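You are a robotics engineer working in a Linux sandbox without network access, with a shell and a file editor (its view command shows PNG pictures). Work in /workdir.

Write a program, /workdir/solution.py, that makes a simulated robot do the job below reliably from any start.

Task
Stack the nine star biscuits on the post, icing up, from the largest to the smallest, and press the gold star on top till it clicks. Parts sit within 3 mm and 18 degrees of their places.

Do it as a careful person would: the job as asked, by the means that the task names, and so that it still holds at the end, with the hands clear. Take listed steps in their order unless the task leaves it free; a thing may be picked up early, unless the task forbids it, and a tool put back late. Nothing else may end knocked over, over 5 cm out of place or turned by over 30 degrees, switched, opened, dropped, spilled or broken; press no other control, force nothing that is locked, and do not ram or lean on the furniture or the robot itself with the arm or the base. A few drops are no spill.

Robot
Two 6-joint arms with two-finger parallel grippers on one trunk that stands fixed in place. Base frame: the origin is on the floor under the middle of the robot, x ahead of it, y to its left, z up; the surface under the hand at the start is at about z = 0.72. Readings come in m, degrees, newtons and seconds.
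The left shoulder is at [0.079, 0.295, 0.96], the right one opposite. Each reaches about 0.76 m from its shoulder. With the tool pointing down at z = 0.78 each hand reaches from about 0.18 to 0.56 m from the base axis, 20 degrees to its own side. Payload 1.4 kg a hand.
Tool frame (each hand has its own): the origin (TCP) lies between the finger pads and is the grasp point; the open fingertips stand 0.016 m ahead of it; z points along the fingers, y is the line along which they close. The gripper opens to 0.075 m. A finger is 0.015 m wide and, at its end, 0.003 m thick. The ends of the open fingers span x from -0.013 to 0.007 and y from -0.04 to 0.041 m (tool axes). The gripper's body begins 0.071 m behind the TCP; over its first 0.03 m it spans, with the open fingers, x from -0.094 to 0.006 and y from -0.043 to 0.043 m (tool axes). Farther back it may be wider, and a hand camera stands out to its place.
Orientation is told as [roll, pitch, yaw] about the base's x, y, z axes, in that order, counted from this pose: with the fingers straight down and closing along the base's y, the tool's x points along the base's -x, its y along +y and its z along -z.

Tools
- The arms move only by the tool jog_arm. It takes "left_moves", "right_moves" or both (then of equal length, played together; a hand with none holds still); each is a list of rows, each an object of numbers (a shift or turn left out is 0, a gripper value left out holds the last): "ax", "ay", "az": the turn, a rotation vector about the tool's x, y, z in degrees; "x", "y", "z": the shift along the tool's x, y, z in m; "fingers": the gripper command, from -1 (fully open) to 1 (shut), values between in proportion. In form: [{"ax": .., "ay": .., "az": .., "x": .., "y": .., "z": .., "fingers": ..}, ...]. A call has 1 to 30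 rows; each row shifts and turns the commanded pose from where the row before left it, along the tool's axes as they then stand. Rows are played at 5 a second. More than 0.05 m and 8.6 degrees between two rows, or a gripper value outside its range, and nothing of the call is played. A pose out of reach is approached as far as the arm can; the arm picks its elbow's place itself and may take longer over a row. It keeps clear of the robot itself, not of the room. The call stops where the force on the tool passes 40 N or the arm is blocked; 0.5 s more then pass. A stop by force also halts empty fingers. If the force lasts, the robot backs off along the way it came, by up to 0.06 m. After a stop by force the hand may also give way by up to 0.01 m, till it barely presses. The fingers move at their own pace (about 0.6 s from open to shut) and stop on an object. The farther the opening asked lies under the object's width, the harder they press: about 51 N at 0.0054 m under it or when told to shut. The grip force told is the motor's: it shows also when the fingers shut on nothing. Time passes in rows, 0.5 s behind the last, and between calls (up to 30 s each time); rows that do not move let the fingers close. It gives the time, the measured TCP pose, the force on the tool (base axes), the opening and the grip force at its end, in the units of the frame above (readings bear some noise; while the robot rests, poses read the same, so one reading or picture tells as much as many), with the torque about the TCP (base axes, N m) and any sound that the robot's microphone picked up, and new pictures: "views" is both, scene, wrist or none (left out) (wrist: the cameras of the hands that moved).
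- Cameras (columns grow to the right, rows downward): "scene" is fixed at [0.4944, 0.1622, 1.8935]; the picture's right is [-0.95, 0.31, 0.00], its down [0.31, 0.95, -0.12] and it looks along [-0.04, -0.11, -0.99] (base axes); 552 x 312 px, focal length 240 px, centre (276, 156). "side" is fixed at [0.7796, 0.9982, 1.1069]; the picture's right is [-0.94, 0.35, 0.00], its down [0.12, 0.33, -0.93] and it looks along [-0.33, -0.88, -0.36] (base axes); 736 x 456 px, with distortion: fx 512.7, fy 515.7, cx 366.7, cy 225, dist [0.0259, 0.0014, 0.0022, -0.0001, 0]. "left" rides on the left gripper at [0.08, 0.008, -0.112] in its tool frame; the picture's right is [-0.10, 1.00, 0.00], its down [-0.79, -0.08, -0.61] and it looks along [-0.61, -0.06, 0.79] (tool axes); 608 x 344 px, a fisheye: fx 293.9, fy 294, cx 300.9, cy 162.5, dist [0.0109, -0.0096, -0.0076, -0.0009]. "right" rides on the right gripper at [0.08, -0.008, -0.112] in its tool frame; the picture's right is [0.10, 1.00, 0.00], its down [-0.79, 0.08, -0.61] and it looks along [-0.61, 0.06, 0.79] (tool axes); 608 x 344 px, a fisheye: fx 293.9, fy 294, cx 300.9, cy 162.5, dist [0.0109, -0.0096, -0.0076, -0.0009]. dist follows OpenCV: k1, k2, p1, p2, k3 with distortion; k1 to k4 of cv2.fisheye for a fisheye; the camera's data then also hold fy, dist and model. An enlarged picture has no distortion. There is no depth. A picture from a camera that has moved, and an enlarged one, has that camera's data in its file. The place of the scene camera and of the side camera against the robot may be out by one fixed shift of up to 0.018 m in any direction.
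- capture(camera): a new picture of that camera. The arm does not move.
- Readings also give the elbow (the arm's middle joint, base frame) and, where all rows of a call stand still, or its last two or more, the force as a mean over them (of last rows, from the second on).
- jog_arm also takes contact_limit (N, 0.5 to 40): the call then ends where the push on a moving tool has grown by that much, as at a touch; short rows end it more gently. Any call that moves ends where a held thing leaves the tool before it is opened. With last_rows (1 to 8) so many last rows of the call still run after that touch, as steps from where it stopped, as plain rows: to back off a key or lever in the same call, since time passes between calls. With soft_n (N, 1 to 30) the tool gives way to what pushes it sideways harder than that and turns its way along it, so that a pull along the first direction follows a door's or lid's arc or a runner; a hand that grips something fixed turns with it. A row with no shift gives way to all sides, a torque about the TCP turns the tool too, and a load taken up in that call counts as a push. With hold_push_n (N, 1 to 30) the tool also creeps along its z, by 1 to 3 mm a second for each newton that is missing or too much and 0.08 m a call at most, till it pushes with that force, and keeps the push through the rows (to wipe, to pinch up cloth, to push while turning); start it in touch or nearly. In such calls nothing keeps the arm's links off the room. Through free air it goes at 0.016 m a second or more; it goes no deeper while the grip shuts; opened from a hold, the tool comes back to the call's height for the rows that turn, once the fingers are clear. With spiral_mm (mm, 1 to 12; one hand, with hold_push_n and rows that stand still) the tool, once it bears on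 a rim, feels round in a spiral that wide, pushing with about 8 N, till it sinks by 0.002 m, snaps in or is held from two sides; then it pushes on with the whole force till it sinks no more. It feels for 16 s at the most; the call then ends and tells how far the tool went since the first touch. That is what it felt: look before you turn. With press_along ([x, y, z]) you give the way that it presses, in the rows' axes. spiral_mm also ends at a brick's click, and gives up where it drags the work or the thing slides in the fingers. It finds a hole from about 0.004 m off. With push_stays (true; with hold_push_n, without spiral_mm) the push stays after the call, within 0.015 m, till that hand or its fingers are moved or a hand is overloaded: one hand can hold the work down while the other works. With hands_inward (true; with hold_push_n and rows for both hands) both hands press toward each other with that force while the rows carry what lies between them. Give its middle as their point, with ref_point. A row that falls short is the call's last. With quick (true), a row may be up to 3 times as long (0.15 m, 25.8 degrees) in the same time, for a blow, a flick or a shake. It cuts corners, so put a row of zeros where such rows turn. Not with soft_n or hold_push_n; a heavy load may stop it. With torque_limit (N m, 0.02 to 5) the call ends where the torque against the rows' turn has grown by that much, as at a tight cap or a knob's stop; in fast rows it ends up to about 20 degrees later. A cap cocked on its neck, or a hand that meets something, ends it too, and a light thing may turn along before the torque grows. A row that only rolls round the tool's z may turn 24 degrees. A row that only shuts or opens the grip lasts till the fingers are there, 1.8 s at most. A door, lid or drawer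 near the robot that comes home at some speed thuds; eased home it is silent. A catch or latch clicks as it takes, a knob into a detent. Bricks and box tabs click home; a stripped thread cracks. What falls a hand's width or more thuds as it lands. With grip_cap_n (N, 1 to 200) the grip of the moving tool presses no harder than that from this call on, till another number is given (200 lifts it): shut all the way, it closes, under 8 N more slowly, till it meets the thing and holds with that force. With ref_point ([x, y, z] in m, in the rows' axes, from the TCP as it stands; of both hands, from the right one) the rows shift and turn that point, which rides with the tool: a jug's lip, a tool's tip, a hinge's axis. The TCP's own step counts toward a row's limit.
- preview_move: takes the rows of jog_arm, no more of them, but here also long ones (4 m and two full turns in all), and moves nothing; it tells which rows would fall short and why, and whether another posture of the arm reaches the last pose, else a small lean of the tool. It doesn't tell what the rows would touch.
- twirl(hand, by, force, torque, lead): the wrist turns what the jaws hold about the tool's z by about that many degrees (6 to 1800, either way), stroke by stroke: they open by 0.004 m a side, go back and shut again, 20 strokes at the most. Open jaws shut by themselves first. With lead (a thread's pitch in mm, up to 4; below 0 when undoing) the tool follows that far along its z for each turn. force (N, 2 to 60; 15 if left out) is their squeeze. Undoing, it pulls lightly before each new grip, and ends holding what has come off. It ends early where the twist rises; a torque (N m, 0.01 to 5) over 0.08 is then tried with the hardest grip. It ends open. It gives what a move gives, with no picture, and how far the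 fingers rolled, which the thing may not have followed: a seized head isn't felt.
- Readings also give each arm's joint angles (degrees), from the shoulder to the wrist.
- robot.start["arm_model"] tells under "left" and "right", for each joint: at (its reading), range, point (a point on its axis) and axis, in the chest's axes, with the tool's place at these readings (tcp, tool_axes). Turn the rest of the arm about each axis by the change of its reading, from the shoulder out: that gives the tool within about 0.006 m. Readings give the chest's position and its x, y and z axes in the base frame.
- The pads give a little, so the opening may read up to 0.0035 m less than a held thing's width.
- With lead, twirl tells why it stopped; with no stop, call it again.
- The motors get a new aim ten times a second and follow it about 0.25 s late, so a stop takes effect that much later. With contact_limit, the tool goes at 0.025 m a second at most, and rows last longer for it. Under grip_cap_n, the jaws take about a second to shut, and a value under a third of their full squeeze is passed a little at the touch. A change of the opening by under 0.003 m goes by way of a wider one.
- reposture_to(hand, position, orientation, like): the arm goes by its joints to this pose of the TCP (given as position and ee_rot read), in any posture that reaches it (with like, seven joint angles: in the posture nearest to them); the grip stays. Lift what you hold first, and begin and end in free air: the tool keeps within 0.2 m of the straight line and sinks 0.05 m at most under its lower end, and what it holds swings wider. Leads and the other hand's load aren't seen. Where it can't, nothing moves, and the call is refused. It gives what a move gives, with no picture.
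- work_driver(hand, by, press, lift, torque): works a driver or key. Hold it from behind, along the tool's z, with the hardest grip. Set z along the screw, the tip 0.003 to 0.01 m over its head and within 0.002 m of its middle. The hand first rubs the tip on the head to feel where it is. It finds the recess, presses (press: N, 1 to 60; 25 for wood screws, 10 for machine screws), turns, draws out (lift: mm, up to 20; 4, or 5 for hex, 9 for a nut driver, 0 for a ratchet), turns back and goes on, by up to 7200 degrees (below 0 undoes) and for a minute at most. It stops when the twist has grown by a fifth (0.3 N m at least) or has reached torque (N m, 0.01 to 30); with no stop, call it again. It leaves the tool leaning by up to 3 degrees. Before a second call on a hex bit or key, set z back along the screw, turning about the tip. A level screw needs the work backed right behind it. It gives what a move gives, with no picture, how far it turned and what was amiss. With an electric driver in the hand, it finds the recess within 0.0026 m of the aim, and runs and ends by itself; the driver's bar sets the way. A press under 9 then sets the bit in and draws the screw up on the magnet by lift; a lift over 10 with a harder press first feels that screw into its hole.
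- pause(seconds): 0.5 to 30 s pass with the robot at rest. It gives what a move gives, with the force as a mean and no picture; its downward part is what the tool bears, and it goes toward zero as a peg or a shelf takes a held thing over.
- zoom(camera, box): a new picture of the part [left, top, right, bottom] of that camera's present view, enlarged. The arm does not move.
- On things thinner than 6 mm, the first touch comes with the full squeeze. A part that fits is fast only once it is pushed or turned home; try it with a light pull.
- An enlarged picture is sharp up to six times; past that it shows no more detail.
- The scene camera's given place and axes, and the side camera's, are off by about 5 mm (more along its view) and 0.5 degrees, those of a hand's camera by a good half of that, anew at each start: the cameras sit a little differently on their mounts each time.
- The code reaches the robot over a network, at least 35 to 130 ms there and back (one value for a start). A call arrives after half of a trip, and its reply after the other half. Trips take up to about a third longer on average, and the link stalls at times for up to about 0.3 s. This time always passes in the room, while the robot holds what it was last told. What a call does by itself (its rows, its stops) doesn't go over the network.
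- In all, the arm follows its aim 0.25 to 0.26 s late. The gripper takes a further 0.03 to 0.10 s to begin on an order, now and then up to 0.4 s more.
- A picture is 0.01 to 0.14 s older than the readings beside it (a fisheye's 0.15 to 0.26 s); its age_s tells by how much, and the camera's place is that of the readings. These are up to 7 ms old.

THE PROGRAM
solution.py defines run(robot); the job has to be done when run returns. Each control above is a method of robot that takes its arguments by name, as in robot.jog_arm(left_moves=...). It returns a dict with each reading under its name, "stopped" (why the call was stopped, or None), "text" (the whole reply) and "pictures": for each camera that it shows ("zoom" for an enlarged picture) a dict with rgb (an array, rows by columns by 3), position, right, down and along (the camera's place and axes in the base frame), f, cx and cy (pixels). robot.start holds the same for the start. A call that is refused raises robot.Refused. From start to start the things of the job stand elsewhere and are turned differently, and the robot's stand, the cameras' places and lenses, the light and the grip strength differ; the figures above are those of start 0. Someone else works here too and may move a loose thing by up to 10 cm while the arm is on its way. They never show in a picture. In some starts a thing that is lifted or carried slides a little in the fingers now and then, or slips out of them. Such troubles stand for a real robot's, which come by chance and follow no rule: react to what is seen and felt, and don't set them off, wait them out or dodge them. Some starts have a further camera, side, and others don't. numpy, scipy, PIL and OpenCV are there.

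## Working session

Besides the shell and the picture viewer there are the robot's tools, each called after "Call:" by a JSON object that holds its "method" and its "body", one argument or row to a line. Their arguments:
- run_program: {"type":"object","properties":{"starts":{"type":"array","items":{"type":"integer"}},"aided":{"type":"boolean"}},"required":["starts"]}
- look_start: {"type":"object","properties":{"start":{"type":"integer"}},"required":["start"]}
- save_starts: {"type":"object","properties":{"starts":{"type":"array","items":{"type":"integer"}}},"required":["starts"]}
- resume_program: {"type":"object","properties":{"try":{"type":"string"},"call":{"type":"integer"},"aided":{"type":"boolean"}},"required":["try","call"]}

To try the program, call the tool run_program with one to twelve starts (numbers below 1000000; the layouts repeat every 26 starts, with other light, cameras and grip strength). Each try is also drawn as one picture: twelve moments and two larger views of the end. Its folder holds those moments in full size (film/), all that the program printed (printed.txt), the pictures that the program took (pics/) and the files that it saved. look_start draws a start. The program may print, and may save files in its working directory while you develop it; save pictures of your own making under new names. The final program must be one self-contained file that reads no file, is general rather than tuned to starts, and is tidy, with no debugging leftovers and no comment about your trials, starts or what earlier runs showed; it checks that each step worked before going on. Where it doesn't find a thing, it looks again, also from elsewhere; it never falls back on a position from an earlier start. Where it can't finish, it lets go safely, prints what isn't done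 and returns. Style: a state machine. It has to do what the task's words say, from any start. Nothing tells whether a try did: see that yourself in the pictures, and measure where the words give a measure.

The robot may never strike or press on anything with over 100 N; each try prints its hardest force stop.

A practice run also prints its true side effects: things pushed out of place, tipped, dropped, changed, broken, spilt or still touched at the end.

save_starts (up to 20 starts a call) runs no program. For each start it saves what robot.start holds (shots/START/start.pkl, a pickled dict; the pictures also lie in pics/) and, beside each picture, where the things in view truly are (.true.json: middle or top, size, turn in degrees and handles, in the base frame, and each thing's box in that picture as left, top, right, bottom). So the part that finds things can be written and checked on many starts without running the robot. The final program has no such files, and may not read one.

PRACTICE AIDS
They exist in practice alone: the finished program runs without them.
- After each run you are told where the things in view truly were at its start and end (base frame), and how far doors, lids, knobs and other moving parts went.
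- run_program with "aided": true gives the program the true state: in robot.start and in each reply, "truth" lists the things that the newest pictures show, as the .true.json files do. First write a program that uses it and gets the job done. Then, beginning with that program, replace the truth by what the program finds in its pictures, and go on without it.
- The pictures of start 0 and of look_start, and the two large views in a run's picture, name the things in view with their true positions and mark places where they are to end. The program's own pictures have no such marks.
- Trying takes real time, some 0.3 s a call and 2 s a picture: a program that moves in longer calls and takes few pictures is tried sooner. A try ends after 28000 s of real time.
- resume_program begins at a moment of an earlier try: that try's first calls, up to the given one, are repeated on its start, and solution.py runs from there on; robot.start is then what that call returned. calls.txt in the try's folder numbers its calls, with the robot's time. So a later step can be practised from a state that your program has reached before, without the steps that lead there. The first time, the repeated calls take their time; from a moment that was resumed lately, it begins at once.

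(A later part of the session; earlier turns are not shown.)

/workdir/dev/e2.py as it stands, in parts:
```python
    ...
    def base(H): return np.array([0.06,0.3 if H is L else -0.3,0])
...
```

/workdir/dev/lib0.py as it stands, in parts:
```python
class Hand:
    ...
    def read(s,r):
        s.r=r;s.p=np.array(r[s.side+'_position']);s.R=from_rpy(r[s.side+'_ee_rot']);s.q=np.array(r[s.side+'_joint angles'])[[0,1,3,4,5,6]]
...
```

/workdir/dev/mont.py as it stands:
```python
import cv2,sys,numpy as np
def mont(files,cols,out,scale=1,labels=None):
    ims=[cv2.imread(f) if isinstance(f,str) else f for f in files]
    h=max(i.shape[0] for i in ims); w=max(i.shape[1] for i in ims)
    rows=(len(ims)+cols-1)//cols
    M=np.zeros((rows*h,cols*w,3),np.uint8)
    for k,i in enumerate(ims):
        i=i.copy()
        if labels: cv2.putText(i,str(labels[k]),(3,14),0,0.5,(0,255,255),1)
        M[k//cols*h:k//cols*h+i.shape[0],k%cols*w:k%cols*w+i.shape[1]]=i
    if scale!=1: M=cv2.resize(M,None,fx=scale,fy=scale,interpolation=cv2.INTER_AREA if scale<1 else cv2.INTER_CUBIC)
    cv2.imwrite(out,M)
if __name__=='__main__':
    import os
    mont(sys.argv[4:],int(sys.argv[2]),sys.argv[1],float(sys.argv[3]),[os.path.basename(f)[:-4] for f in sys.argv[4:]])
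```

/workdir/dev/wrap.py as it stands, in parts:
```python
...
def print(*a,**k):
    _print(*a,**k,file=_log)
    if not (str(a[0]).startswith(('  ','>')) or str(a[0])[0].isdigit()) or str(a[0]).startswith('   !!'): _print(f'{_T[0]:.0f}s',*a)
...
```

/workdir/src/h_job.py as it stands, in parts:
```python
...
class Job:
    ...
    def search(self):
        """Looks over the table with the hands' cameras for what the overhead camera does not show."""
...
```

```bash
cd /workdir; ls runs | head -60 | tr '\n' ' '; grep -l -i -E "crack|brok" runs/*/printed.txt runs/*/log.txt 2>/dev/null | head -20; for f in dev/e[1-6].py; do echo "== $f"; tail -25 $f | cut -c1-200; done
```

```text
002_start1 004_start1 005_start1 006_start1 007_start1 008_start1 009_start1 010_start1 011_start1 012_start1 013_start1 014_start1 015_start1 016_start1 017_start1 018_start1 019_start18 020_start1 020_start19 020_start2 020_start7 021_start2 022_start0 022_start1 022_start21 023_start15 023_start19 023_start2 023_start5 023_start9 024_start26 024_start27 025_start28 025_start31 025_start35 025_start40 025_start45 025_start52 026_start32 026_start36 026_start54 026_start57 026_start66 026_start71 027_start55 027_start56 027_start59 027_start60 027_start61 027_start63 027_start64 027_start65 027_start67 027_start68 027_start69 027_start70 028_start60 029_start60 030_start60 031_start60 runs/014_start1/printed.txt
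runs/015_start1/printed.txt
runs/016_start1/printed.txt
== dev/e1.py
def run(robot):
    L=Hand(robot,'left');Rr=Hand(robot,'right')
    L.go([0.45,0.3,0.92],tool(0,0))
    zoom_at(robot,'side',L.p+[0,0,0.06],0.13)
    zoom_at(robot,'side',L.p,0.03)
    Rr.go([0.40,-0.05,0.95],tool(60,50))
    zoom_at(robot,'right',L.p+[0,0,0.04],0.12)
    zoom_at(robot,'right',L.p,0.03)
    L.go([0.45,0.3,0.92],tool(90,0))
    zoom_at(robot,'side',L.p+[0,0,0.06],0.13)
    zoom_at(robot,'side',L.p,0.05)
    L.go([0.45,0.3,0.92],tool(-40,40))
    zoom_at(robot,'side',L.p+[0,0,0.06],0.15)
    Rr.go([0.30,-0.2,0.95],tool(40,20))
    L.go([0.44,0.05,0.89],tool(-33,40))
    zoom_at(robot,'left',np.array([0.47,0.03,0.85]),0.03)
    zoom_at(robot,'side',np.array([0.47,0.03,0.85]),0.03)
    zoom_at(robot,'scene',np.array([0.47,0.03,0.85]),0.1)
    zoom_at(robot,'right',np.array([0.47,0.03,0.85]),0.05)
    robot.zoom(camera='left',box=[200,-60,400,140])
== dev/e2.py
    c=np.array(F['centre'])
    H.go([0.62,-0.2,0.95],tool(10,40),wait=0)
    for az,th,z in[(10,45,0.8),(-15,50,0.81),(35,50,0.81)]:
        u=np.array([np.cos(np.radians(az)),np.sin(np.radians(az)),0])
        H.go(c*[1,1,0]+[0,0,z]-0.03*u,tool(az,th),wait=3)
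        zoom_hand(robot,H,c,0.03,'fin')
    H.go([0.62,-0.2,0.95],tool(10,40),wait=0)
    H.go([0.3,-0.3,0.95],tool(10,10),wait=0)
    H=L;c=np.array(S['centre'])*[1,1,0]
    H.go(H.cp*[1,1,0]+[0,0,0.95],H.cR,wait=0)
    for az,th,z,back in[(-30,20,0.9,0.02),(-30,40,0.88,0.03),(-30,40,0.88,0.1),(0,40,0.88,0.03),(-60,40,0.88,0.03),(-45,40,0.80,0.08),(-45,40,0.85,0.05)]:
        u=np.array([np.cos(np.radians(az)),np.sin(np.radians(az)),0])
        H.go(c+[0,0,z]-back*u,tool(az,th),wait=3)
        zoom_hand(robot,H,c+[0,0,0.79],0.1,'stand')
        zoom_hand(robot,H,c+[0,0,0.84],0.02,'tip')
    H.go([0.4,0.2,0.9],tool(-20,30),wait=3)
    for f in(-1,0,0.6,1):
        H.go(H.cp,H.cR,wait=5,fingers=f)
        r=robot.zoom(camera='left',box=[200,30,400,230]);keep('fing',r,op=H.r['left_opening'],p=H.p,R=H.R)
    tgt=H.p+[0.004,0.003,-0.005]
    for i in range(5): H.go(H.cp+(tgt-H.p),H.cR,wait=1);print('   off',np.round((H.p-tgt)*1000,1))
    for ax in range(3):
        for i in range(8):
            d=np.zeros(3);d[ax]=0.001*(1 if i<4 else -1);H.go(H.cp+d,H.cR,wait=1)
    dump(robot)
== dev/e3.py
    a.slide(Pose(a.pose.p*[1,1,0]+[-0.05,0,0.9],a.pose.rot),0.15,0)
    for i in range(3):
        g=over(stand,POST_TOP+THICK+0.018);a.slide(g,0.15,1,lead=a.aim.p-a.reading.p if i else (0,0,0));a.settle(g);st(a,'hover')
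        v=a.look(stand(UP*0.085),0.105);hid=a.fingers_in(v)
        f=find_biscuit(v,k,a.pose@held,hid);print('held',f.share,f.scatter,rel(a.pose@held,f.pose));held=a.pose.inverse()@f.pose
        hid+=hulls_of(v,f.pose,biscuit_shape(k))
        f=fit(v,[(silhouette(BASE_SHAPE),v.colours.red)],stand,[.02]*3+[4,4,.01],(60,40,*COARSE),hid)
        f=fit(v,[(silhouette(BASE_SHAPE),v.colours.red),(silhouette(post_shape(0.017)),v.colours.baked)],f.pose,[.02]*3+[4,4,3],COARSE,hid)
        old=stand;stand=a.level_by(f.pose);print('   stand',f.share,f.scatter,(stand.p-old.p)*1000,stand.yaw,turn_of(a.skew),'biscuit',rel(stand,a.pose@held))
    lead=a.aim.p-a.reading.p
    for z in(0.145,0.135,0.125,0.11,0.09,0.07,0.05,0.035,0.028):
        a.slide(over(stand,z),0.025,2,lead=lead,contact_limit=6);st(a,f'z {z}');print('      ',(a.pose@held).p*1000-stand.p*1000)
        if z in(0.135,0.09,0.035): robot.zoom(camera='side',box=[230,120,390,270]);a.look(a.pose(held.p),0.07)
    a.slide(over(stand,0.02),0.025,2,lead=lead,contact_limit=6);st(a,'seat');a.play([{},{}]);st(a,'rest')
    for dy in(0.002,0.004,0.006,0):
        a.slide(over(stand,0.031).shifted([0,dy,0]),0.025,3,lead=lead);st(a,f'dy {dy}')
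    for dy in(0.004,0.008,0):
        a.slide(over(stand,0.031).shifted([dy,0,0]),0.025,3,lead=lead);st(a,f'dx {dy}')
    a.set_opening(grip_width(k)+0.012);st(a,'open')
    a.slide(a.pose.shifted(-0.04*heading(az+turn)+UP*0.03),0.06,2);st(a,'back')
    robot.zoom(camera='side',box=[230,120,390,270]);a.look(stand(UP*0.07),0.1)
    for z in(0.004,0.002,0,-0.002,-0.004,-0.006,-0.008,-0.010,-0.012):
        if z==0.004: a.slide(hand_pose(stand.p-0.11*heading(50)+UP*0.05,50,40),0.1)
        a.slide(hand_pose(stand.p-0.11*heading(50)+UP*z,50,40),0.02,3);st(a,f'table {z}')
    a.slide(a.pose.shifted(UP*0.05))
== dev/e4.py
        g=(frame(bis)@grasp).shifted(UP*up);a.slide(g,0.1 if up else 0.03,1,lead=a.aim.p-a.reading.p if up<0.02 else (0,0,0));a.settle(g)
        v=a.look(bis.p,0.075);f=find_biscuit(v,k,bis,a.fingers_in(v));bis=a.level_by(f.pose)
    print(k,kind,lean,'hand off',rel(frame(bis)@grasp,a.pose),'width',round(grip_width(k),4))
    return bis
def ramp(a,bis,caps):
    out=[]
    for cap in caps:
        a.play([{"fingers":1},{},{}],grip_cap_n=cap)
        out.append((cap,a.opening,a.reply[a.side+'_finger_force'],a.reply.get('heard')))
        if a.reply.get('heard'): break
    print('   ',out);a.look(bis.p,0.075)
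    a.set_opening(min(0.075,a.opening+0.015))
def run(robot):
    T=robot.start['truth'];B=sorted([t for t in T if 'iced' in t['name']],key=lambda t:-max(t['size'][:2]))
    print([(k,b['centre'][:2]) for k,b in enumerate(B)])
    L,R=Arm(robot,'left'),Arm(robot,'right')
    L.slide(hand_pose(np.array([0.30,0.5,0.92]),40,30),0.2,2);print(L.calibrate())
    R.slide(hand_pose(np.array([0.42,-0.2,0.9]),15,40),0.2,2);print(R.calibrate())
    caps=(2,4,6,8,10,12,15,18,21,25,30,40)
    left=[k for k,b in enumerate(B) if b['centre'][1]>0.1];right=[k for k,b in enumerate(B) if b['centre'][1]<-0.2 and b['centre'][0]>0.3]
    for a,k,kind,lean in ((R,right[0],'notch',20),(R,right[1],'tips',20),(L,left[0],'tips',10),(L,left[2],'notch',10),(L,left[1],'tips',40),(L,left[3],'tips',40)):
        d=-0.004 if kind=='notch' else 0.28*tip_radius(k)+(0.003 if lean<30 else 0.008)
        try:
            bis=approach(robot,a,k,B[k],kind,lean,d);ramp(a,bis,caps)
        except AttributeError as e: print(k,'not found')
== dev/e5.py
            g=hand_pose(bis.p-d*heading(az())-UP*depth,az(),lean);a.slide(g,0.03,lead=a.aim.p-a.reading.p);a.settle(g,tries=2)
            a.play([{"fingers":1},{},{},{}],grip_cap_n=6)
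            h=a.reply.get('heard');op=a.opening;gf=a.reply[a.side+'_finger_force'];F=a.force
            bis=see(a,k,bis)
            tip=Pose.flat(bis.p,az()).inverse()(a.pose(FINGERTIP))*1000
            print(k,'lean',lean,'depth',depth,'tip',tip,'open',op,'w',round((op-2*(0.56*tip_radius(k)+0.001))/0.577*1000,1),'g',gf,'Fz',F[2],h)
            if h: return
            if (lean,depth)!=(leans[-1],depths[-1]): a.set_opening(min(0.075,op+0.012),grip_cap_n=200)
        if lean!=leans[-1]: a.slide(a.pose.shifted(UP*0.025),0.05,lead=a.aim.p-a.reading.p)
    out=[]
    for cap in caps:
        a.play([{"fingers":1},{},{}],grip_cap_n=cap)
        out.append((cap,a.reply[a.side+'_finger_force'],a.reply.get('heard') or ''))
        if a.reply.get('heard'): break
    print('   ',out)
    a.set_opening(0.075,grip_cap_n=200)
def run(robot):
    T=robot.start['truth'];B=sorted([t for t in T if 'iced' in t['name']],key=lambda t:-max(t['size'][:2]))
    L,R=Arm(robot,'left'),Arm(robot,'right')
    for a in (L,R):
        a.slide(hand_pose(np.array([0.50,0.3*a.sign,0.95]),0,55),0.2,2);m=a.mount.p;print(a.calibrate(),(a.mount.p-m)*1000)
    caps=(10,13,16,19,22,25,28,32,36,42)
    for a,k,leans,depths in ((R,3,(20,35,47),(0.003,0.006,0.009)),(R,7,(47,35,20),(0.003,0.006,0.009)),(L,2,(47,),(0.003,0.006)),(L,6,(35,),(0.006,)),(R,8,(47,),(0.009,)),(R,0,(47,),(0.003,))):
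        try: trial(robot,a,k,B[k],leans,depths,caps)
        except AttributeError as e: print(k,'not found')
== dev/e6.py

np.set_printoptions(precision=1,suppress=True,linewidth=200)
def run(robot):
    r=robot.start
    def show(r): print(r['t'],np.array(r['right_position'])*1000,r['right_ee_rot'],r['right_opening'],r['right_finger_force'],r['right_wrist_force'],r.get('heard'),r['stopped'])
    show(r)
    for op in (0.05,0.044,0.04,0.036,0.032):
        r=robot.jog_arm(right_moves=[{"fingers":1-2*op/0.075},{}],grip_cap_n=6);show(r)
        robot.zoom(camera='right',box=[230,100,390,250])
        robot.zoom(camera='side',box=[215,190,305,255])
```

```bash
cd /workdir; for r in 012 013 014 015 016 017; do echo "== $r"; cut -c1-330 runs/${r}_start1/printed.txt | head -40; done
```

```text
== 012
True [ 2.1 -1.9 -3.8]
True [ 2.7 -0.6 -4.2]
3 lean 20 depth 0.003 tip [-5.7 -0.2 -5.6] open 0.0621 w 15.9 g 7.0 Fz 0.66 None
3 lean 20 depth 0.006 tip [-5.3 -0.2 -7.7] open 0.0625 w 16.6 g 7.3 Fz 0.01 None
3 lean 20 depth 0.009 tip [-5.1 -0.2 -9.5] open 0.0632 w 17.8 g 6.2 Fz 0.49 None
3 lean 35 depth 0.003 tip [-3.4  0.8 -0.8] open 0.0003 w -91.2 g 0.1 Fz 0.58 None
3 lean 35 depth 0.006 tip [4.4 5.1 0.9] open 0.0 w -91.7 g 41.2 Fz 4.83 None
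3 lean 35 depth 0.009 tip [6.1 3.3 0.6] open 0.0 w -91.7 g 37.2 Fz 9.74 None
3 lean 47 depth 0.003 tip [-0.8 -2.3 -4. ] open 0.0 w -91.7 g 0.1 Fz 0.73 None
3 lean 47 depth 0.006 tip [-3.6  0.7 -3.1] open 0.0 w -91.7 g 0.1 Fz 3.87 None
3 not found
7 lean 47 depth 0.003 tip [-0.6  5.2  0.9] open 0.0008 w -58.2 g 0.2 Fz 0.38 None
7 not found
2 lean 47 depth 0.003 tip [-1.8 19.2  0.7] open 0.0 w -99.8 g 42.1 Fz 0.85 None
2 lean 47 depth 0.006 tip [6.3 4.  0.8] open 0.0005 w -98.9 g 0.1 Fz 4.31 None
    [(10, 0.0, ''), (13, 0.0, ''), (16, 0.2, ''), (19, 0.0, ''), (22, 0.0, ''), (25, 0.1, ''), (28, 0.0, ''), (32, 0.1, ''), (36, 0.1, ''), (42, 0.3, '')]
6 lean 35 depth 0.006 tip [-1.1  0.6  1.3] open 0.0313 w -13.4 g 0.0 Fz 1.19 None
    [(10, 0.0, ''), (13, 23.5, ''), (16, 23.1, ''), (19, 23.4, ''), (22, 23.2, ''), (25, 23.2, ''), (28, 22.7, ''), (32, 23.5, ''), (36, 23.3, ''), (42, 23.5, '')]
8 lean 47 depth 0.009 tip [0.9 4.9 0.5] open 0.0009 w -50.0 g 0.0 Fz 0.69 None
    [(10, 0.0, ''), (13, 0.0, ''), (16, 0.1, ''), (19, 0.0, ''), (22, 0.0, ''), (25, 0.0, ''), (28, 0.0, ''), (32, 0.0, ''), (36, 0.0, ''), (42, 0.0, '')]
0 lean 47 depth 0.003 tip [ -1.5 -17.4   0.8] open 0.0 w -115.9 g 5.5 Fz 0.56 None
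    [(10, 5.2, ''), (13, 5.6, ''), (16, 5.7, ''), (19, 5.6, ''), (22, 5.0, ''), (25, 5.6, ''), (28, 5.7, ''), (32, 5.4, ''), (36, 5.9, ''), (42, 5.4, '')]
== 013
208.7 [566.6 -14.3 742.2] [-3.1, -48.2, 39.1] 0.075 0.0 [-0.4, 0.7, 0.6] None None
212.0 [567.5 -14.7 742.6] [-3.5, -48.6, 39.1] 0.0497 0.2 [0.9, -0.6, 0.8] None None
215.0 [567.3 -14.6 742.5] [-3.4, -48.6, 39.0] 0.0445 0.2 [0.1, -0.1, -0.2] None None
217.5 [568.4 -14.3 743.4] [-3.4, -48.9, 39.0] 0.0396 0.5 [0.2, 0.2, -0.2] None None
219.5 [571.3 -12.6 746.4] [-3.6, -49.7, 39.2] 0.0357 0.6 [0.1, 0.0, 0.8] None None
221.7 [572.2 -11.9 749.2] [-3.7, -50.0, 39.3] 0.0319 0.9 [0.2, -0.1, 0.3] None None
== 014
7 notch 30 want -4.0 -10.5 tip [ -4.1  -0.4 -10.6] -> [ -3.9  -0.2 -10.6] open 0.0467 g 3.3
    lifted 0.0001 0.1 [  0.3   0.  -28.4] [ 0.1 -0.   0.1] rise 29
    [(10, 0.0001, 0.0, '')]
0 tips 40 broke at touch [-25.2  -0.5  -7.3] 0.0482 0.0
3 notch 22 want -5.0 -9.0 tip [-4.5  0.4 -9. ] -> [-4.8 -0.2 -9.7] open 0.0633 g 6.3
    lifted 0.0619 4.4 [ 0.3  0.  -3.3] [ -0.2 -15.8  -0. ] rise 17
    drop 0.015 None
3 notch 22 want -5.0 -9.0 tip [-5.5 -0.3 -9.3] -> [ -4.6  -0.2 -10.5] open 0.0638 g 3.8
    lifted 0.0172 0.0 [ -0.5  -0.7 -32.6] [ 0.1 -0.  -0.1] rise 34
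    drop 0.03 None
3 notch 22 want -5.0 -9.0 tip [-3.6  0.7 -7.3] -> [-5.3 -0.2 -6.4] open 0.0623 g 5.9
    lifted 0.0621 4.2 [ 0.3  0.  -2. ] [ -0.  -12.7   0. ] rise 61
    drop 0.06 None
3 notch 22 want -5.0 -9.0 tip [-4.6  0.1 -8.2] -> [-5.1 -0.2 -7.6] open 0.0627 g 6.1
    lifted 0.0621 4.4 [ 0.1  0.  -2. ] [ -0.  -12.7   0. ] rise 30
    [(10, 0.0, 35.6, '')]
2 tips 40 want -20.893600000000003 -5.0 tip [-20.4   0.1  -4.8] -> [-20.6   0.3  -4.5] open 0.0501 g 6.6
    lifted 0.0501 6.3 None rise 30
    [(10, 0.04, 0.0, 'crash')]
6 notch 42 want -1.0 -11.0 tip [ -0.8  -0.1 -11. ] -> [-1.5  0.4 -3.3] open 0.0432 g 1.2
    lifted 0.0 20.2 [  5.6   2.  -29.3] [-0.2  0.1  1.4] rise 29
    [(10, 0.0, 20.5, '')]
1 not found
8 tips 40 want -14.938400000000001 -6.0 tip [-15.4  -0.6  -7.5] -> [-19.4  -0.3  -8.1] open 0.0277 g 3.4
    lifted 0.0277 4.2 [ 0.  -0.2 -0. ] [-0.1 -0.  -0.1] rise 27
    [(10, 0.0272, 9.2, ''), (13, 0.0272, 8.8, ''), (16, 0.027, 15.8, ''), (19, 0.027, 15.3, ''), (22, 0.027, 21.5, ''), (25, 0.027, 20.5, ''), (28, 0.0269, 26.2, 'crash')]
== 015
0 tips 42 tip [-24.6   0.1  -6. ] -> [-24.7  -2.   -5.8] rear s 13.7 r-rn 8.9 [(0.0, 56.3), 'BROKE']
3 not found
7 notch 8 tip [-7.5 -0.2 -9.6] -> [-7.8 -0.2 -9.1] rear s 0.9 r-rn 0.7 [(6.1, 46.3), (6.6, 46.3)]
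    lifted 0.042 0.0 [ 0.7 -1.3 -9.9] [ 0.5  0.1 -0.5] rise 10 None
    lifted 0.0003 0.0 [  3.6  -7.  -36.5] [0.1 0.1 1.1] rise 36 None
4 notch 0 tip [ 5.5 -0.6  2.8] -> [ 6.9 -0.7  3.3] rear s -18.4 r-rn -1.4 [(42.1, 0.0), (42.0, 0.0)]
    lifted 0.0 41.7 [ -0.6  -2.8 -12.7] [-6.  -1.5  2.3] rise 14 None
    lifted 0.0 41.7 [  1.7  -3.8 -38.1] [-6.4 -1.6  2.3] rise 40 None
2 tips 40 tip [-22.1   0.2  -5.5] -> [-15.5   2.5   4.7] rear s -2.3 r-rn -0.5 [(4.3, 50.7), (0.0, 37.7), 'BROKE']
6 not found
5 notch 14 tip [-5.7  0.2 -9.4] -> [-6.4  0.3 -7.4] rear s -2.1 r-rn -0.6 [(5.4, 54.0), (9.9, 53.6), (15.6, 53.3)]
    lifted 0.053 13.9 [-0.1 -0.  -0.6] [ 2.3 -1.6  0. ] rise 12 None
    lifted 0.053 13.9 [-0.1 -0.  -0.7] [ 2.4 -1.7  0.1] rise 40 None
1 notch 5 tip [-6.9 -0.2 -7.7] -> [-7.7  0.3 -7.1] rear s -6.7 r-rn -2.0 [(5.7, 72.2), (6.5, 72.2)]
    lifted 0.0705 8.3 [-0.5 -0.9 -3.4] [ 2.9 -1.6 -0. ] rise 13 None
    lifted 0.0705 8.1 [-0.5 -0.9 -3.4] [ 2.9 -1.6 -0. ] rise 39 None
== 016
0 40 tip [-49.8  -0.1 -10.9] -> [-49.1   0.3 -10.5] 62.3>62.0:0.0N(1.2s) 62.0>62.0:0.0N(1.0s) 61.7>62.0:0.2N(1.0s) 61.4>62.0:0.0N(1.0s) 61.1>62.0:0.0N(1.0s) 60.8>62.0:0.3N(1.0s) 60.5>60.8:2.8N(1.7s) 60.2>60.8:2.5N(1.0s) 59.9>59.5:0.0N(1.0s) BROKE
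3 40 tip [-39.4  -0.  -11.1] -> [-36.3   3.   -8.3] 49.9>49.7:0.2N(1.2s) 49.6>49.7:0.1N(1.0s) 49.3>49.7:0.0N(1.0s) 49.0>49.7:0.1N(1.0s) 48.7>48.5:1.3N(1.5s) 48.4>48.5:1.0N(1.0s) 48.1>48.5:1.8N(5.8s) 47.8>48.5:1.7N(1.0s) 47.5>48.0:0.0N(1.5s) BROKE
7 40 tip [-23.7   0.7  -9.9] -> [-25.1  -0.8 -10.8] 33.3>33.0:0.0N(1.2s) 33.0>33.0:0.0N(1.0s) 32.7>33.0:0.1N(1.0s) 32.4>33.0:0.0N(1.0s) 32.1>33.0:0.1N(1.0s) 31.8>33.0:0.1N(1.0s) 31.5>31.7:3.1N(1.5s)
    lifted 0.0317 2.5 [0.3 0.3 0.1] [0.  0.  0.5] rise 11 None
    lifted 0.0317 2.9 [ 0.3  1.1 -0.1] [0.4 0.2 0.6] rise 40 None
    31.2>31.7:2.9N(1.0s) 30.9>30.8:0.1N(1.1s) BROKE
2 40 tip [-41.8   0.3 -10.1] -> [-41.3  -0.1  -9.5] 54.0>54.0:0.0N(1.2s) 53.7>54.0:0.1N(1.0s) 53.4>54.0:0.2N(1.0s) 53.1>54.0:0.0N(1.0s) 52.8>53.0:0.0N(1.5s) 52.5>53.0:0.1N(1.0s) 52.2>53.0:0.0N(1.0s) 51.9>53.0:0.1N(1.0s) 51.6>52.3:5.0N(1.7s) BROKE
6 40 tip [-27.3   0.4  -9.5] -> [-26.2   2.1  -9.8] 37.5>37.3:0.1N(1.2s) 37.2>37.3:0.0N(1.0s) 36.9>37.3:0.0N(1.0s) 36.6>37.3:0.1N(1.0s) 36.3>36.1:1.3N(1.5s) 36.0>36.1:0.6N(1.0s) 35.7>38.4:0.0N(1.7s) BROKE
8 40 tip [-20.3  -0.6  -9.6] -> [-17.    0.6  -7.7] 29.2>28.9:0.1N(1.2s) 28.9>28.9:0.0N(1.0s) 28.6>28.9:0.1N(1.0s) 28.3>28.9:0.1N(1.0s) 28.0>28.9:0.0N(1.0s) 27.7>28.9:0.1N(1.0s) 27.4>27.7:2.7N(1.5s) 27.1>27.7:2.6N(1.0s) 26.8>27.7:3.2N(1.2s) BROKE
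== 017
0 tips 40 0.01 tip [-50.2  -0.3 -11.2] -> [-50.4  -0.2 -10.8] 61.2:1.5N  60.8:3.2N 
    lifted 0.0608 2.7 [-0.1 -0.1 -3.1] [-3.6 -0.   0. ] rise 8 None
    lifted 0.061 3.7 None rise 37 None
3 notch 22 0.0095 tip [ -5.5   0.1 -10.9] -> [ -4.7  -0.3 -10.4] 63.3:11.5N 
    lifted 0.062 12.3 [ 0.2  0.  -2.6] [-0.1 -6.5 -0. ] rise 7 None
    lifted 0.0617 10.7 [ 0.3 -0.  -3.5] [ -0.1 -12.    0.1] rise 38 None
3 notch 30 0.0105 tip [ -3.   -0.6 -10.6] -> [-3.7 -0.2 -9.9] 63.4:11.3N 
    lifted 0.0625 13.8 [ 0.3  0.  -1.2] [ 0.  -5.8 -0. ] rise 6 None
    lifted 0.051 0.2 [ -1.5  -0.  -35.9] [ 0.2 -0.4  0. ] rise 36 None
3 notch 38 0.011 tip [ -1.9  -0.3 -11.3] -> [-0.9 -0.4 -2.7] 54.0:1.1N 
    lifted 0.042 0.0 [-1.4  2.7 -4.2] [-0.1  1.3  0.4] rise 3 None
    lifted 0.0003 0.0 [  5.6   4.6 -35.8] [ 0.2 -0.2  0.2] rise 34 None
3 hole 45 0.005 tip [ 0.2 -0.2 -5.2] -> [-1.9 -0.3 -3.6] 6.8:0.1N 
    lifted 0.0068 0.1 [-0.3 -0.2  0. ] [-0.1 -0.  -0. ] rise 2 None
    lifted 0.0068 0.0 [-0.2 -0.1 -0. ] [-0.1 -0.1  0.1] rise 39 None
7 notch 14 0.007 tip [-5.9 -0.3 -6.9] -> [-6.4 -0.3 -6.3] 44.1:11.3N 
    lifted 0.0439 10.4 [ 0.1 -0.1 -0.6] [ 3.4  2.1 -0. ] rise 10 None
    lifted 0.0441 11.0 [ 0.1 -0.1 -0.6] [ 3.5  2.1 -0. ] rise 39 None
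7 tips 40 0.01 tip [-24.3   0.1 -10.5] -> [-24.2  -0.4 -10.8] 32.1:0.4N  32.2:0.3N  31.9:3.1N 
    lifted 0.0319 3.4 [ 0.   0.6 -0.2] [0.  0.  0.1] rise 8 None
    lifted 0.0319 3.4 [ 0.   1.5 -0.3] [0.4 0.2 0.2] rise 39 None
    in air 15.3:0.0N crash
2 hole 40 0.005 tip [-1.2 -0.2 -5.1] -> [-1.6  0.3 -3.8] 7.0:0.1N 
    lifted 0.007 0.0 [ 0.  -0.  -0.1] [ 0.   0.1 -0.1] rise 5 None
    lifted 0.0072 0.1 [-0.  -0.1 -0. ] [ 0.1  0.1 -0.2] rise 40 None
2 tips 40 0.01 tip [-42.2  -0.2 -10.3] -> [-42.    0.3 -10.6] 52.8:0.6N  52.9:0.5N  52.6:3.6N 
    lifted 0.0525 3.4 None rise 9 None
    lifted 0.0525 3.3 None rise 38 None
6 not found
```

```bash
cd /workdir; grep -h -E "^[a-z_]+: " runs/0{25,26,27,32,39,52}_*/log.txt | sed -E 's/biscuit [0-9]/biscuit N/' | sort | uniq -c | sort -rn; grep -E "slipped" runs/0{2[2-7],32,39,52}_*/log.txt
```

```text
     33 crown: the pin is not under the gold star
     10 carry: biscuit N slipped from the fingers
      8 pick: the fingertips missed the hole of biscuit N
      7 approach: the left arm did not get there: None
      6 pick: biscuit N is not where it was seen
      4 approach: biscuit N is not where it was seen
      2 thread: the pin is not under the biscuit
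      2 press: the gold star did not click
      1 thread: the post is not under the biscuit
      1 thread: the hole did not go over the pin
      1 pick_star: the fingers did not get to the gold star
      1 carry: the stand is not where it was seen
runs/027_start60/log.txt:carry: biscuit 6 slipped from the fingers
runs/027_start60/log.txt:carry: biscuit 6 slipped from the fingers
runs/027_start60/log.txt:carry: biscuit 6 slipped from the fingers
runs/027_start60/log.txt:carry: biscuit 6 slipped from the fingers
runs/027_start60/log.txt:carry: biscuit 6 slipped from the fingers
runs/027_start60/log.txt:carry: biscuit 6 slipped from the fingers
runs/027_start60/log.txt:carry: biscuit 6 slipped from the fingers
runs/039_start86/log.txt:carry: biscuit 6 slipped from the fingers
runs/039_start86/log.txt:carry: biscuit 6 slipped from the fingers
runs/039_start86/log.txt:carry: biscuit 6 slipped from the fingers
```

```bash
cd /workdir; grep -E "^[a-z_]+: " runs/0{25,26,27,32,39,52}_*/log.txt | sed -E 's/biscuit [0-9]/biscuit N/; s/runs.//; s/.log.txt//' | sort | uniq -c | cut -c1-110
```

```text
     13 025_start28:crown: the pin is not under the gold star
      1 025_start28:thread: the hole did not go over the pin
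      7 025_start31:approach: the left arm did not get there: None
      1 025_start35:pick_star: the fingers did not get to the gold star
     13 025_start40:crown: the pin is not under the gold star
      7 025_start45:crown: the pin is not under the gold star
      1 025_start52:pick: biscuit N is not where it was seen
      1 026_start32:press: the gold star did not click
      1 026_start54:pick: biscuit N is not where it was seen
      1 026_start54:pick: the fingertips missed the hole of biscuit N
      7 027_start60:carry: biscuit N slipped from the fingers
      2 027_start68:thread: the pin is not under the biscuit
      4 039_start28:pick: the fingertips missed the hole of biscuit N
      1 039_start73:carry: the stand is not where it was seen
      1 039_start73:thread: the post is not under the biscuit
      1 039_start80:pick: the fingertips missed the hole of biscuit N
      4 039_start81:approach: biscuit N is not where it was seen
      1 039_start81:pick: the fingertips missed the hole of biscuit N
      1 039_start83:press: the gold star did not click
      3 039_start86:carry: biscuit N slipped from the fingers
      1 039_start86:pick: biscuit N is not where it was seen
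      1 052_start28:pick: the fingertips missed the hole of biscuit N
      1 052_start36:pick: biscuit N is not where it was seen
      1 052_start87:pick: biscuit N is not where it was seen
      1 052_start94:pick: biscuit N is not where it was seen
```

```bash
cd /workdir; grep -B22 -A28 "did not click" runs/039_start83/log.txt | cut -c1-170; echo ======; grep -B14 -A22 "did not click" runs/026_start32/log.txt | cut -c1-170
```

```text
335s check k=8 left az=-26 lean=42 r0 s0 open=2.2 calls=226
   [86] stand [0.89] 321 [ 0.3 -0.3 -1. ] [-0.8 -0.1 -0.9]
342s scout k=9 right az=24 lean=46 r0 s90 open=2.5 calls=229
   [87] star [0.97] 222 [-0.8 -3.2 -5.1] [-0.4  1.  -2.9]
352s approach_star k=9 right az=24 lean=46 r0 s90 open=45.0 calls=233
   [88] star [1.0] 225 [-1.4 -1.6  6.5] [-0.6  0.4  3.5]
380s pick_star k=9 left az=-14 lean=62 r-30 s22 open=45.4 calls=239
   [89] star [0.97] 218 [0.2 0.7 0.3] [ 0.  -0.2 -0.1]
   settle 1 0.3 [-0.3  0.1  0. ] 0.2
391s carry k=9 left az=-14 lean=62 r-30 s22 open=7.9 calls=247
   [90] star [0.13] 17 None
   [91] stand [0.87] 312 [-0.5 -1.6 -0.1] [ 0.1  0.5 -1.5]
396s crown k=9 left az=-28 lean=62 r-30 s22 open=7.9 calls=249
   [92] star [0.06] 12 None
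   [93] stand [0.88] 315 [ 1.8 -0.3  0.6] [-0.1 -0.3  0.1]
   settle 1 0.2 [-0.1  0.   0.1] 0.3
   [94] star [0.06] 13 None
   [95] stand [0.85] 306 [0.3 1.  0.3] [ 0.  -0.1  0.1]
   settle 3 0.9 [ 0.3 -0.8  0.3] 0.2
   [96] star [0.08] 16 None
   [97] stand [0.85] 305 [0.4 0.6 0.4] [ 0.  -0.1  0.1]
404s press k=9 left az=-28 lean=62 r-30 s22 open=7.6 calls=259
press: the gold star did not click
414s recover k=9 left az=-28 lean=62 r-30 s22 open=7.6 calls=268
417s relocate k=9 left az=-28 lean=62 r-30 s22 open=7.6 calls=270
421s carry k=9 left az=-28 lean=62 r-30 s22 open=7.2 calls=273
   [98] star [0.93] 99 [4.4 6.5 2.1] [13.8 -3.2  0. ]
   [99] stand [0.88] 315 [-0.3 -0.4 -0.4] [-0.1 -0.7  0. ]
425s crown k=9 left az=-8 lean=62 r-30 s22 open=7.2 calls=275
   [100] star [0.77] 116 [-1.1 -0.2 -0.3] [1.3 1.8 0. ]
   [101] stand [0.88] 315 [ 1.9 -0.   1.4] [ 0.   0.1 -0. ]
   settle 4 0.8 [-0.  -0.3  0.8] 0.4
   [102] star [0.89] 125 [ 0.5 -1.7 -0. ] [-3.7 -0.1  0.1]
   [103] stand [0.78] 282 [ 0.1 -0.4  0.3] [-0.1 -0.2 -0.2]
   settle 4 0.2 [-0.1 -0.2 -0.1] 0.6
   [104] star [0.83] 115 [-0.1 -1.9  0.1] [-3.8 -0.5 -0. ]
   [105] stand [0.79] 283 [-0.1 -0.1 -0.2] [ 0.  -0.1 -0.1]
   settle 1 0.3 [ 0.  -0.1 -0.3] 0.4
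   [106] star [0.91] 126 [ 0.4 -0.8 -0. ] [-1.7 -0.2 -0.1]
   [107] stand [0.79] 286 [ 1.   1.5 -0.4] [ 0.  -0.1  0.3]
   settle 3 0.4 [-0.3 -0.1  0.2] 0.4
   [108] star [0.91] 126 [-0.2 -0.9  0. ] [-2.1 -0.2 -0.2]
   [109] stand [0.79] 286 [-0.8 -1.6 -0.1] [ 0.1 -0.1 -0.1]
   settle 2 0.6 [ 0.1 -0.5  0.4] 0.3
   [110] star [0.91] 125 [ 0.2 -0.3 -0. ] [-0.6 -0.  -0.1]
   [111] stand [0.8] 287 [ 0.6  1.  -0.1] [-0.1 -0.  -0. ]
450s press k=9 left az=-8 lean=62 r-30 s22 open=6.8 calls=301
   !! snap None
462s verify k=9 left az=-8 lean=62 r-30 s22 open=44.6 calls=312
   [112] star [0.84] 192 [-0.9  2.8 -1. ] [ 0.8  1.  14.9]
The nine biscuits are stacked and the gold star has clicked.
======
   [88] stand [0.89, 0.69] 322 [-0.6  4.6  2.2] [ 2.5 -0.2 -0.1]
354s crown k=9 right az=43 lean=54 r-30 s0 open=7.6 calls=236
   [89] star [0.92] 98 [-1.4 -2.8 -0.1] [-2.7  1.5  0. ]
   [90] stand [0.89, 0.32] 322 [ 3.2 -1.7  0.6] [ 0.  -0.3 -0.2]
   settle 4 3.1 [-2.1 -1.  -2.1] 0.3
   [91] star [0.92] 98 [ 0.2  0.2 -0.1] [-0.5 -0.1  0. ]
   [92] stand [0.84, 0.29] 303 [ 0.  -0.2  0.8] [ 0.1 -0.2 -0.2]
   settle 3 0.9 [-0.2  0.4 -0.8] 0.2
   [93] star [0.92] 98 [-0.1 -0.1  0.1] [ 0.3 -0.   0. ]
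   [94] stand [0.66, 0.66] 237 [-2.3 -3.7  1.1] [-0.4  0.4  0.2]
   settle 4 0.9 [-0.1 -0.4 -0.9] 0.2
   [95] star [0.92] 98 [-0.2 -0.3  0.1] [ 0.1 -0.1  0. ]
   [96] stand [0.68, 0.62] 243 [ 0.   0.1 -0.1] [ 0.  0. -0.]
372s press k=9 right az=43 lean=54 r-30 s0 open=7.6 calls=255
press: the gold star did not click
383s recover k=9 right az=43 lean=54 r-30 s0 open=7.6 calls=265
386s relocate k=9 right az=43 lean=54 r-30 s0 open=7.6 calls=267
391s carry k=9 right az=43 lean=54 r-30 s0 open=7.6 calls=270
   [97] star [0.99] 86 [-0.1 -0.6 -0. ] [-0.3 -0.3  0. ]
   [98] stand [0.9, 0.65] 324 [-0.8  5.5 -1.9] [ 0.2 -0.3  0.3]
396s crown k=9 right az=63 lean=54 r-30 s0 open=7.6 calls=272
   [99] star [0.83] 87 [ 0.1  0.5 -0. ] [-0.4  0.5 -0. ]
   [100] stand [0.88, 0.36] 305 [ 3.1 -0.7  0.1] [ 0.6 -0.2 -0.4]
   settle 2 0.8 [-0.6 -0.2 -0.4] 0.7
   [101] star [0.88] 92 [ 0.1  0.7 -0. ] [ 0.3 -0.2 -0. ]
   [102] stand [0.86, 0.33] 308 [-1.3  0.4  0.2] [ 0.1 -0.1 -0. ]
   settle 2 0.5 [-0.1 -0.2 -0.5] 0.2
   [103] star [0.87] 91 [-0.1 -0.4  0. ] [-0.2  0.  -0. ]
   [104] stand [0.64, 0.63] 232 [-0.7 -3.3  1.3] [-0.3  0.   0.1]
   settle 3 0.8 [ 0.5 -0.  -0.6] 0.3
   [105] star [0.84] 88 [-0.1 -0.4  0. ] [-0.1  0.2 -0. ]
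   [106] stand [0.83, 0.32] 300 [ 1.2  2.8 -0.6] [ 0.2 -0.1 -0.3]
   settle 3 0.4 [-0.  -0.2  0.3] 0.3
   [107] star [0.91] 96 [ 0.1  0.5 -0. ] [ 0.2 -0.2 -0. ]
   [108] stand [0.64, 0.61] 231 [-1.3 -2.5  0.7] [-0.2  0.1  0.3]
   settle 0 0.5 [ 0.2 -0.1  0.5] 0.3
   [109] star [0.82] 86 [-0.1 -0.3  0. ] [-0.1  0.2 -0. ]
```

```bash
cd /workdir; grep -B12 -A22 -E "^(carry|thread): " runs/039_start73/log.txt | cut -c1-170
```

```text
   [78] aside [0.73] 132 [-0.4 -0.7  0. ]
   settle 0 1.0 [ 0.4  0.9 -0. ] 0.4
311s check k=7 left az=-28 lean=42 r0 s0 open=1.9 calls=223
   [79] stand [0.83, 0.71] 299 [-1.5  0.5 -0.5] [ 0.1 -0.1 -1. ]
319s approach k=8 right az=54 lean=48 r0 s0 open=1.9 calls=226
   [80] biscuit [1.0] 360 [-16.6   9.7   2.1] [-0.5 -0.3  2.1]
327s pick k=8 right az=56 lean=42 r0 s0 open=1.9 calls=229
   [81] biscuit [1.0] 299 [9.1 8.2 6.4] [ 0.9 -0.7  0.1]
   settle 5 1.2 [-0.6 -0.2  1. ] 0.8
342s carry k=8 right az=56 lean=42 r0 s0 open=7.6 calls=241
   [82] held [0.34] 60 None
   [83] stand [0.82, 0.22] 294 None
carry: the stand is not where it was seen
346s recover k=8 right az=31 lean=42 r0 s0 open=7.6 calls=243
349s relocate k=8 right az=31 lean=42 r0 s0 open=7.6 calls=245
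353s carry k=8 right az=31 lean=42 r0 s0 open=7.6 calls=248
   [84] held [0.33] 58 None
   [85] stand [0.8, 0.57] 288 [-5.3  7.  18.2] [-0.8  1.3 -0.3]
358s thread k=8 right az=91 lean=42 r0 s0 open=7.6 calls=250
   [86] held [0.29] 54 None
   [87] pin [0.7] 103 [-0.5 -0.1  2.7] [-0.  -0.1  0.4]
   settle 2 0.5 [-0.2  0.2  0.4] 0.4
   [88] held [0.23] 46 None
   [89] aside [0.37] 44 None
thread: the post is not under the biscuit
363s recover k=8 right az=91 lean=42 r0 s0 open=7.6 calls=256
366s relocate k=8 right az=91 lean=42 r0 s0 open=7.6 calls=258
370s carry k=8 right az=91 lean=42 r0 s0 open=7.6 calls=261
   [90] held [0.27] 55 None
   [91] stand [0.82, 0.36] 297 [-3.4  2.9  2.5] [0.4 0.5 0.3]
375s thread k=8 right az=31 lean=42 r0 s0 open=7.6 calls=263
   [92] held [0.22] 45 None
   [93] pin [0.72] 106 [-0.2 -1.1  1.6] [-0.   0.2 -0.2]
   settle 0 0.9 [ 0.   0.8 -0.4] 0.2
   [94] held [0.23] 46 None
   [95] aside [0.43] 51 [ 0.3 -0.4 -0. ]
   settle 0 0.8 [ 0.  -0.7 -0.4] 0.2
381s check k=8 right az=31 lean=42 r0 s0 open=1.9 calls=269
   [96] stand [0.89] 322 [ 1.3 -0.  -1. ] [ 0.6 -0.9  1.4]
382s scout k=9 right az=-5 lean=36 r0 s30 open=1.9 calls=271
   [97] star [0.96] 199 [-5.8 -5.6 -1.8] [ -1.3   5.2 161.8]
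388s approach_star k=9 right az=-5 lean=36 r0 s30 open=44.8 calls=274
   [98] star [0.91] 187 [-1.   3.8 -0.5] [ 0.1 -0.5  0.1]
391s pick_star k=9 right az=-15 lean=32 r0 s0 open=44.8 calls=277
   [99] star [0.75] 197 [ 0.7 -0.9 -0.4] [-0.1  0.1  1.6]
   settle 1 0.8 [-0.4  0.5 -0.5] 0.3
399s carry k=9 right az=-15 lean=32 r0 s0 open=7.6 calls=285
```

```bash
cd /workdir; cat dev/base.py; python3 dev/mont.py /tmp/m.png 3 0.6 runs/039_start83/ov_{089,090,092,098}.jpg runs/039_start73/ov_{081,082,086,088,092}.jpg
```

```text
import glob,pickle,json,sys,time
for f in sorted(glob.glob('/workdir/src/[a-z]_*.py')): exec(compile(open(f).read(),f,'exec'))
from PIL import Image
np.set_printoptions(precision=1,suppress=True,linewidth=220)
def start(n): return pickle.load(open(f'/workdir/shots/{n}/start.pkl','rb'))
def truth(n):
    T={}
    for f in glob.glob(f'/workdir/shots/{n}/pics/*.true.json'):
        d=json.load(open(f));d=d if isinstance(d,list) else d['things']
        for t in d: T[(t['name'],tuple(t['centre']))]=t
    T=list(T.values())
    B=sorted([t for t in T if 'iced' in t['name']],key=lambda t:-max(t['size'][:2]))
    one=lambda s:([t for t in T if s in t['name']]+[None])[0]
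    return B,one('stand'),one('finial'),[t for t in T if 'sheet' in t['name']]
def picture(run,n,name='zoom'):
    f=glob.glob(f'/workdir/runs/{run}_*/pics/{n:03d}_{name}.json')[0];d=json.load(open(f));d['rgb']=np.array(Image.open(f[:-4]+'png').convert('RGB'));return d
def draw(view,items):
    im=view.rgb[...,::-1].copy()
    for o,pose,col in items:
        for a in view.project(pose(o(view,pose)[0])): cv2.circle(im,(int(a[0]),int(a[1])),1,col,-1)
    return im
sys.path.insert(0,'/workdir/dev');from mont import mont
class Obj: pass
def look(path):
    d=pickle.load(open(path,'rb'));dec=lambda x:Pose(x[1],x[2]) if isinstance(x,tuple) and len(x)==3 and isinstance(x[0],str) else x
    v=View(dict(rgb=cv2.imdecode(d['png'],1),f=d['f'],cx=d['centre'][0],cy=d['centre'][1]),dec(d['pose']))
    return d['name'],v,[dec(x) for x in d['a']],dec(d['r'])
```

View /tmp/m.png

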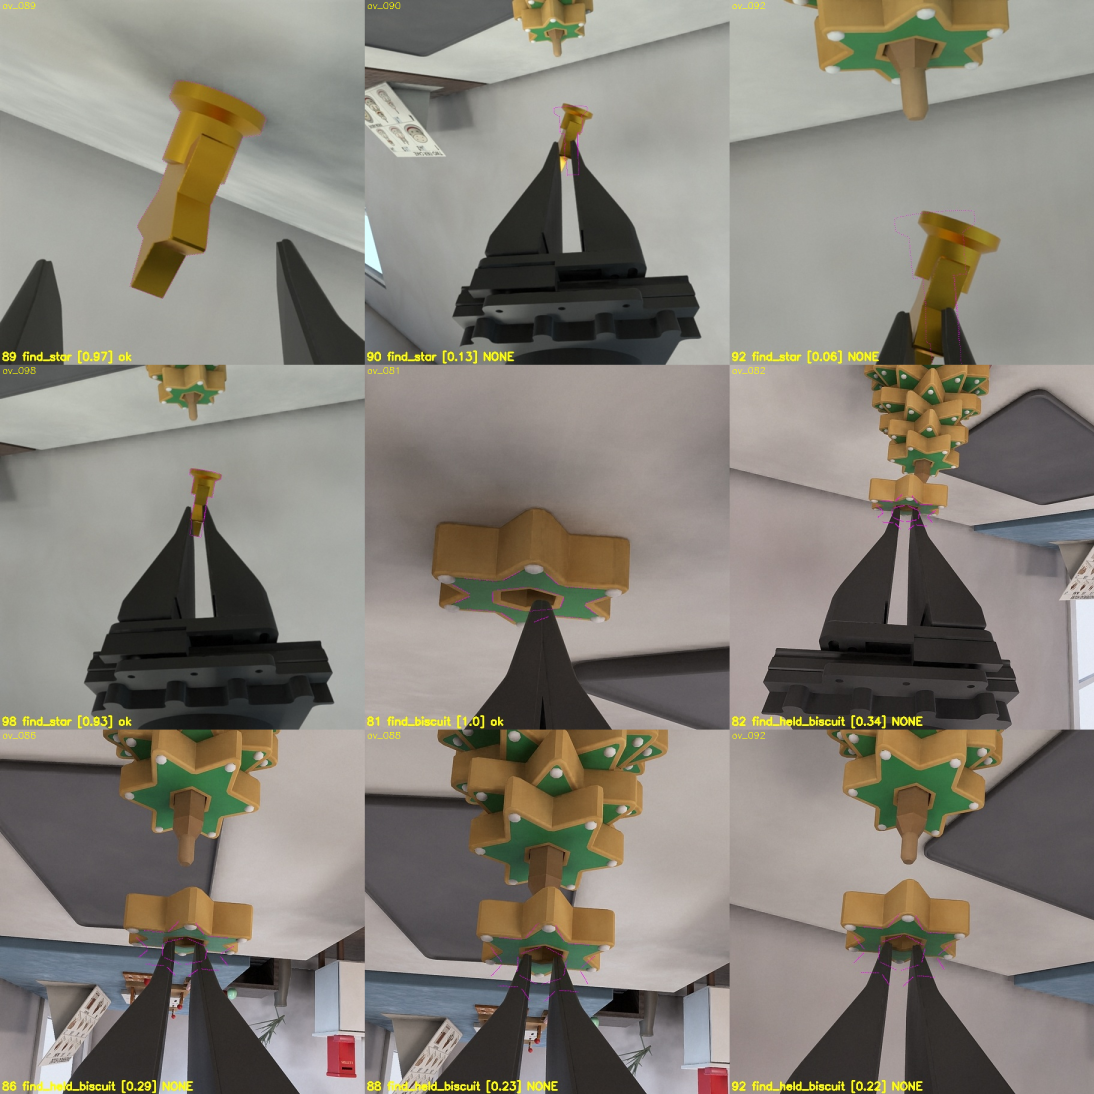

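```bash
cd /workdir; cat > /tmp/t1.py <<'E'
exec(open('/workdir/dev/base.py').read())
import re
# all looks where the held star was not found
for d in sorted(glob.glob('/workdir/runs/0[2-5]*_start*')):
    try: L=open(d+'/log.txt').read().splitlines()
    except: continue
    st=''
    for l in L:
        m=re.match(r'\d+s (\w+) k=(\d)',l)
        if m: st=m[1]
        m=re.search(r'\[(\d+)\] star \[([\d.]+)\] (\d+) (.*)',l)
        if m and st in('carry','crown') and (m[4]=='None' or float(m[2])<0.65): print(d[-11:],st,m[1],m[2],m[3],m[4][:40])
E
python3 /tmp/t1.py | head -50
```

```text
025_start40 carry 146 0.63 90 [-0.1  0.1  0.1] [ 0.3 -0.3  0. ]
025_start40 carry 156 0.62 88 [ 0.   0.2 -0. ] [ 0.2 -0.2 -0. ]
039_start83 carry 90 0.13 17 None
039_start83 crown 92 0.06 12 None
039_start83 crown 94 0.06 13 None
039_start83 crown 96 0.08 16 None
```

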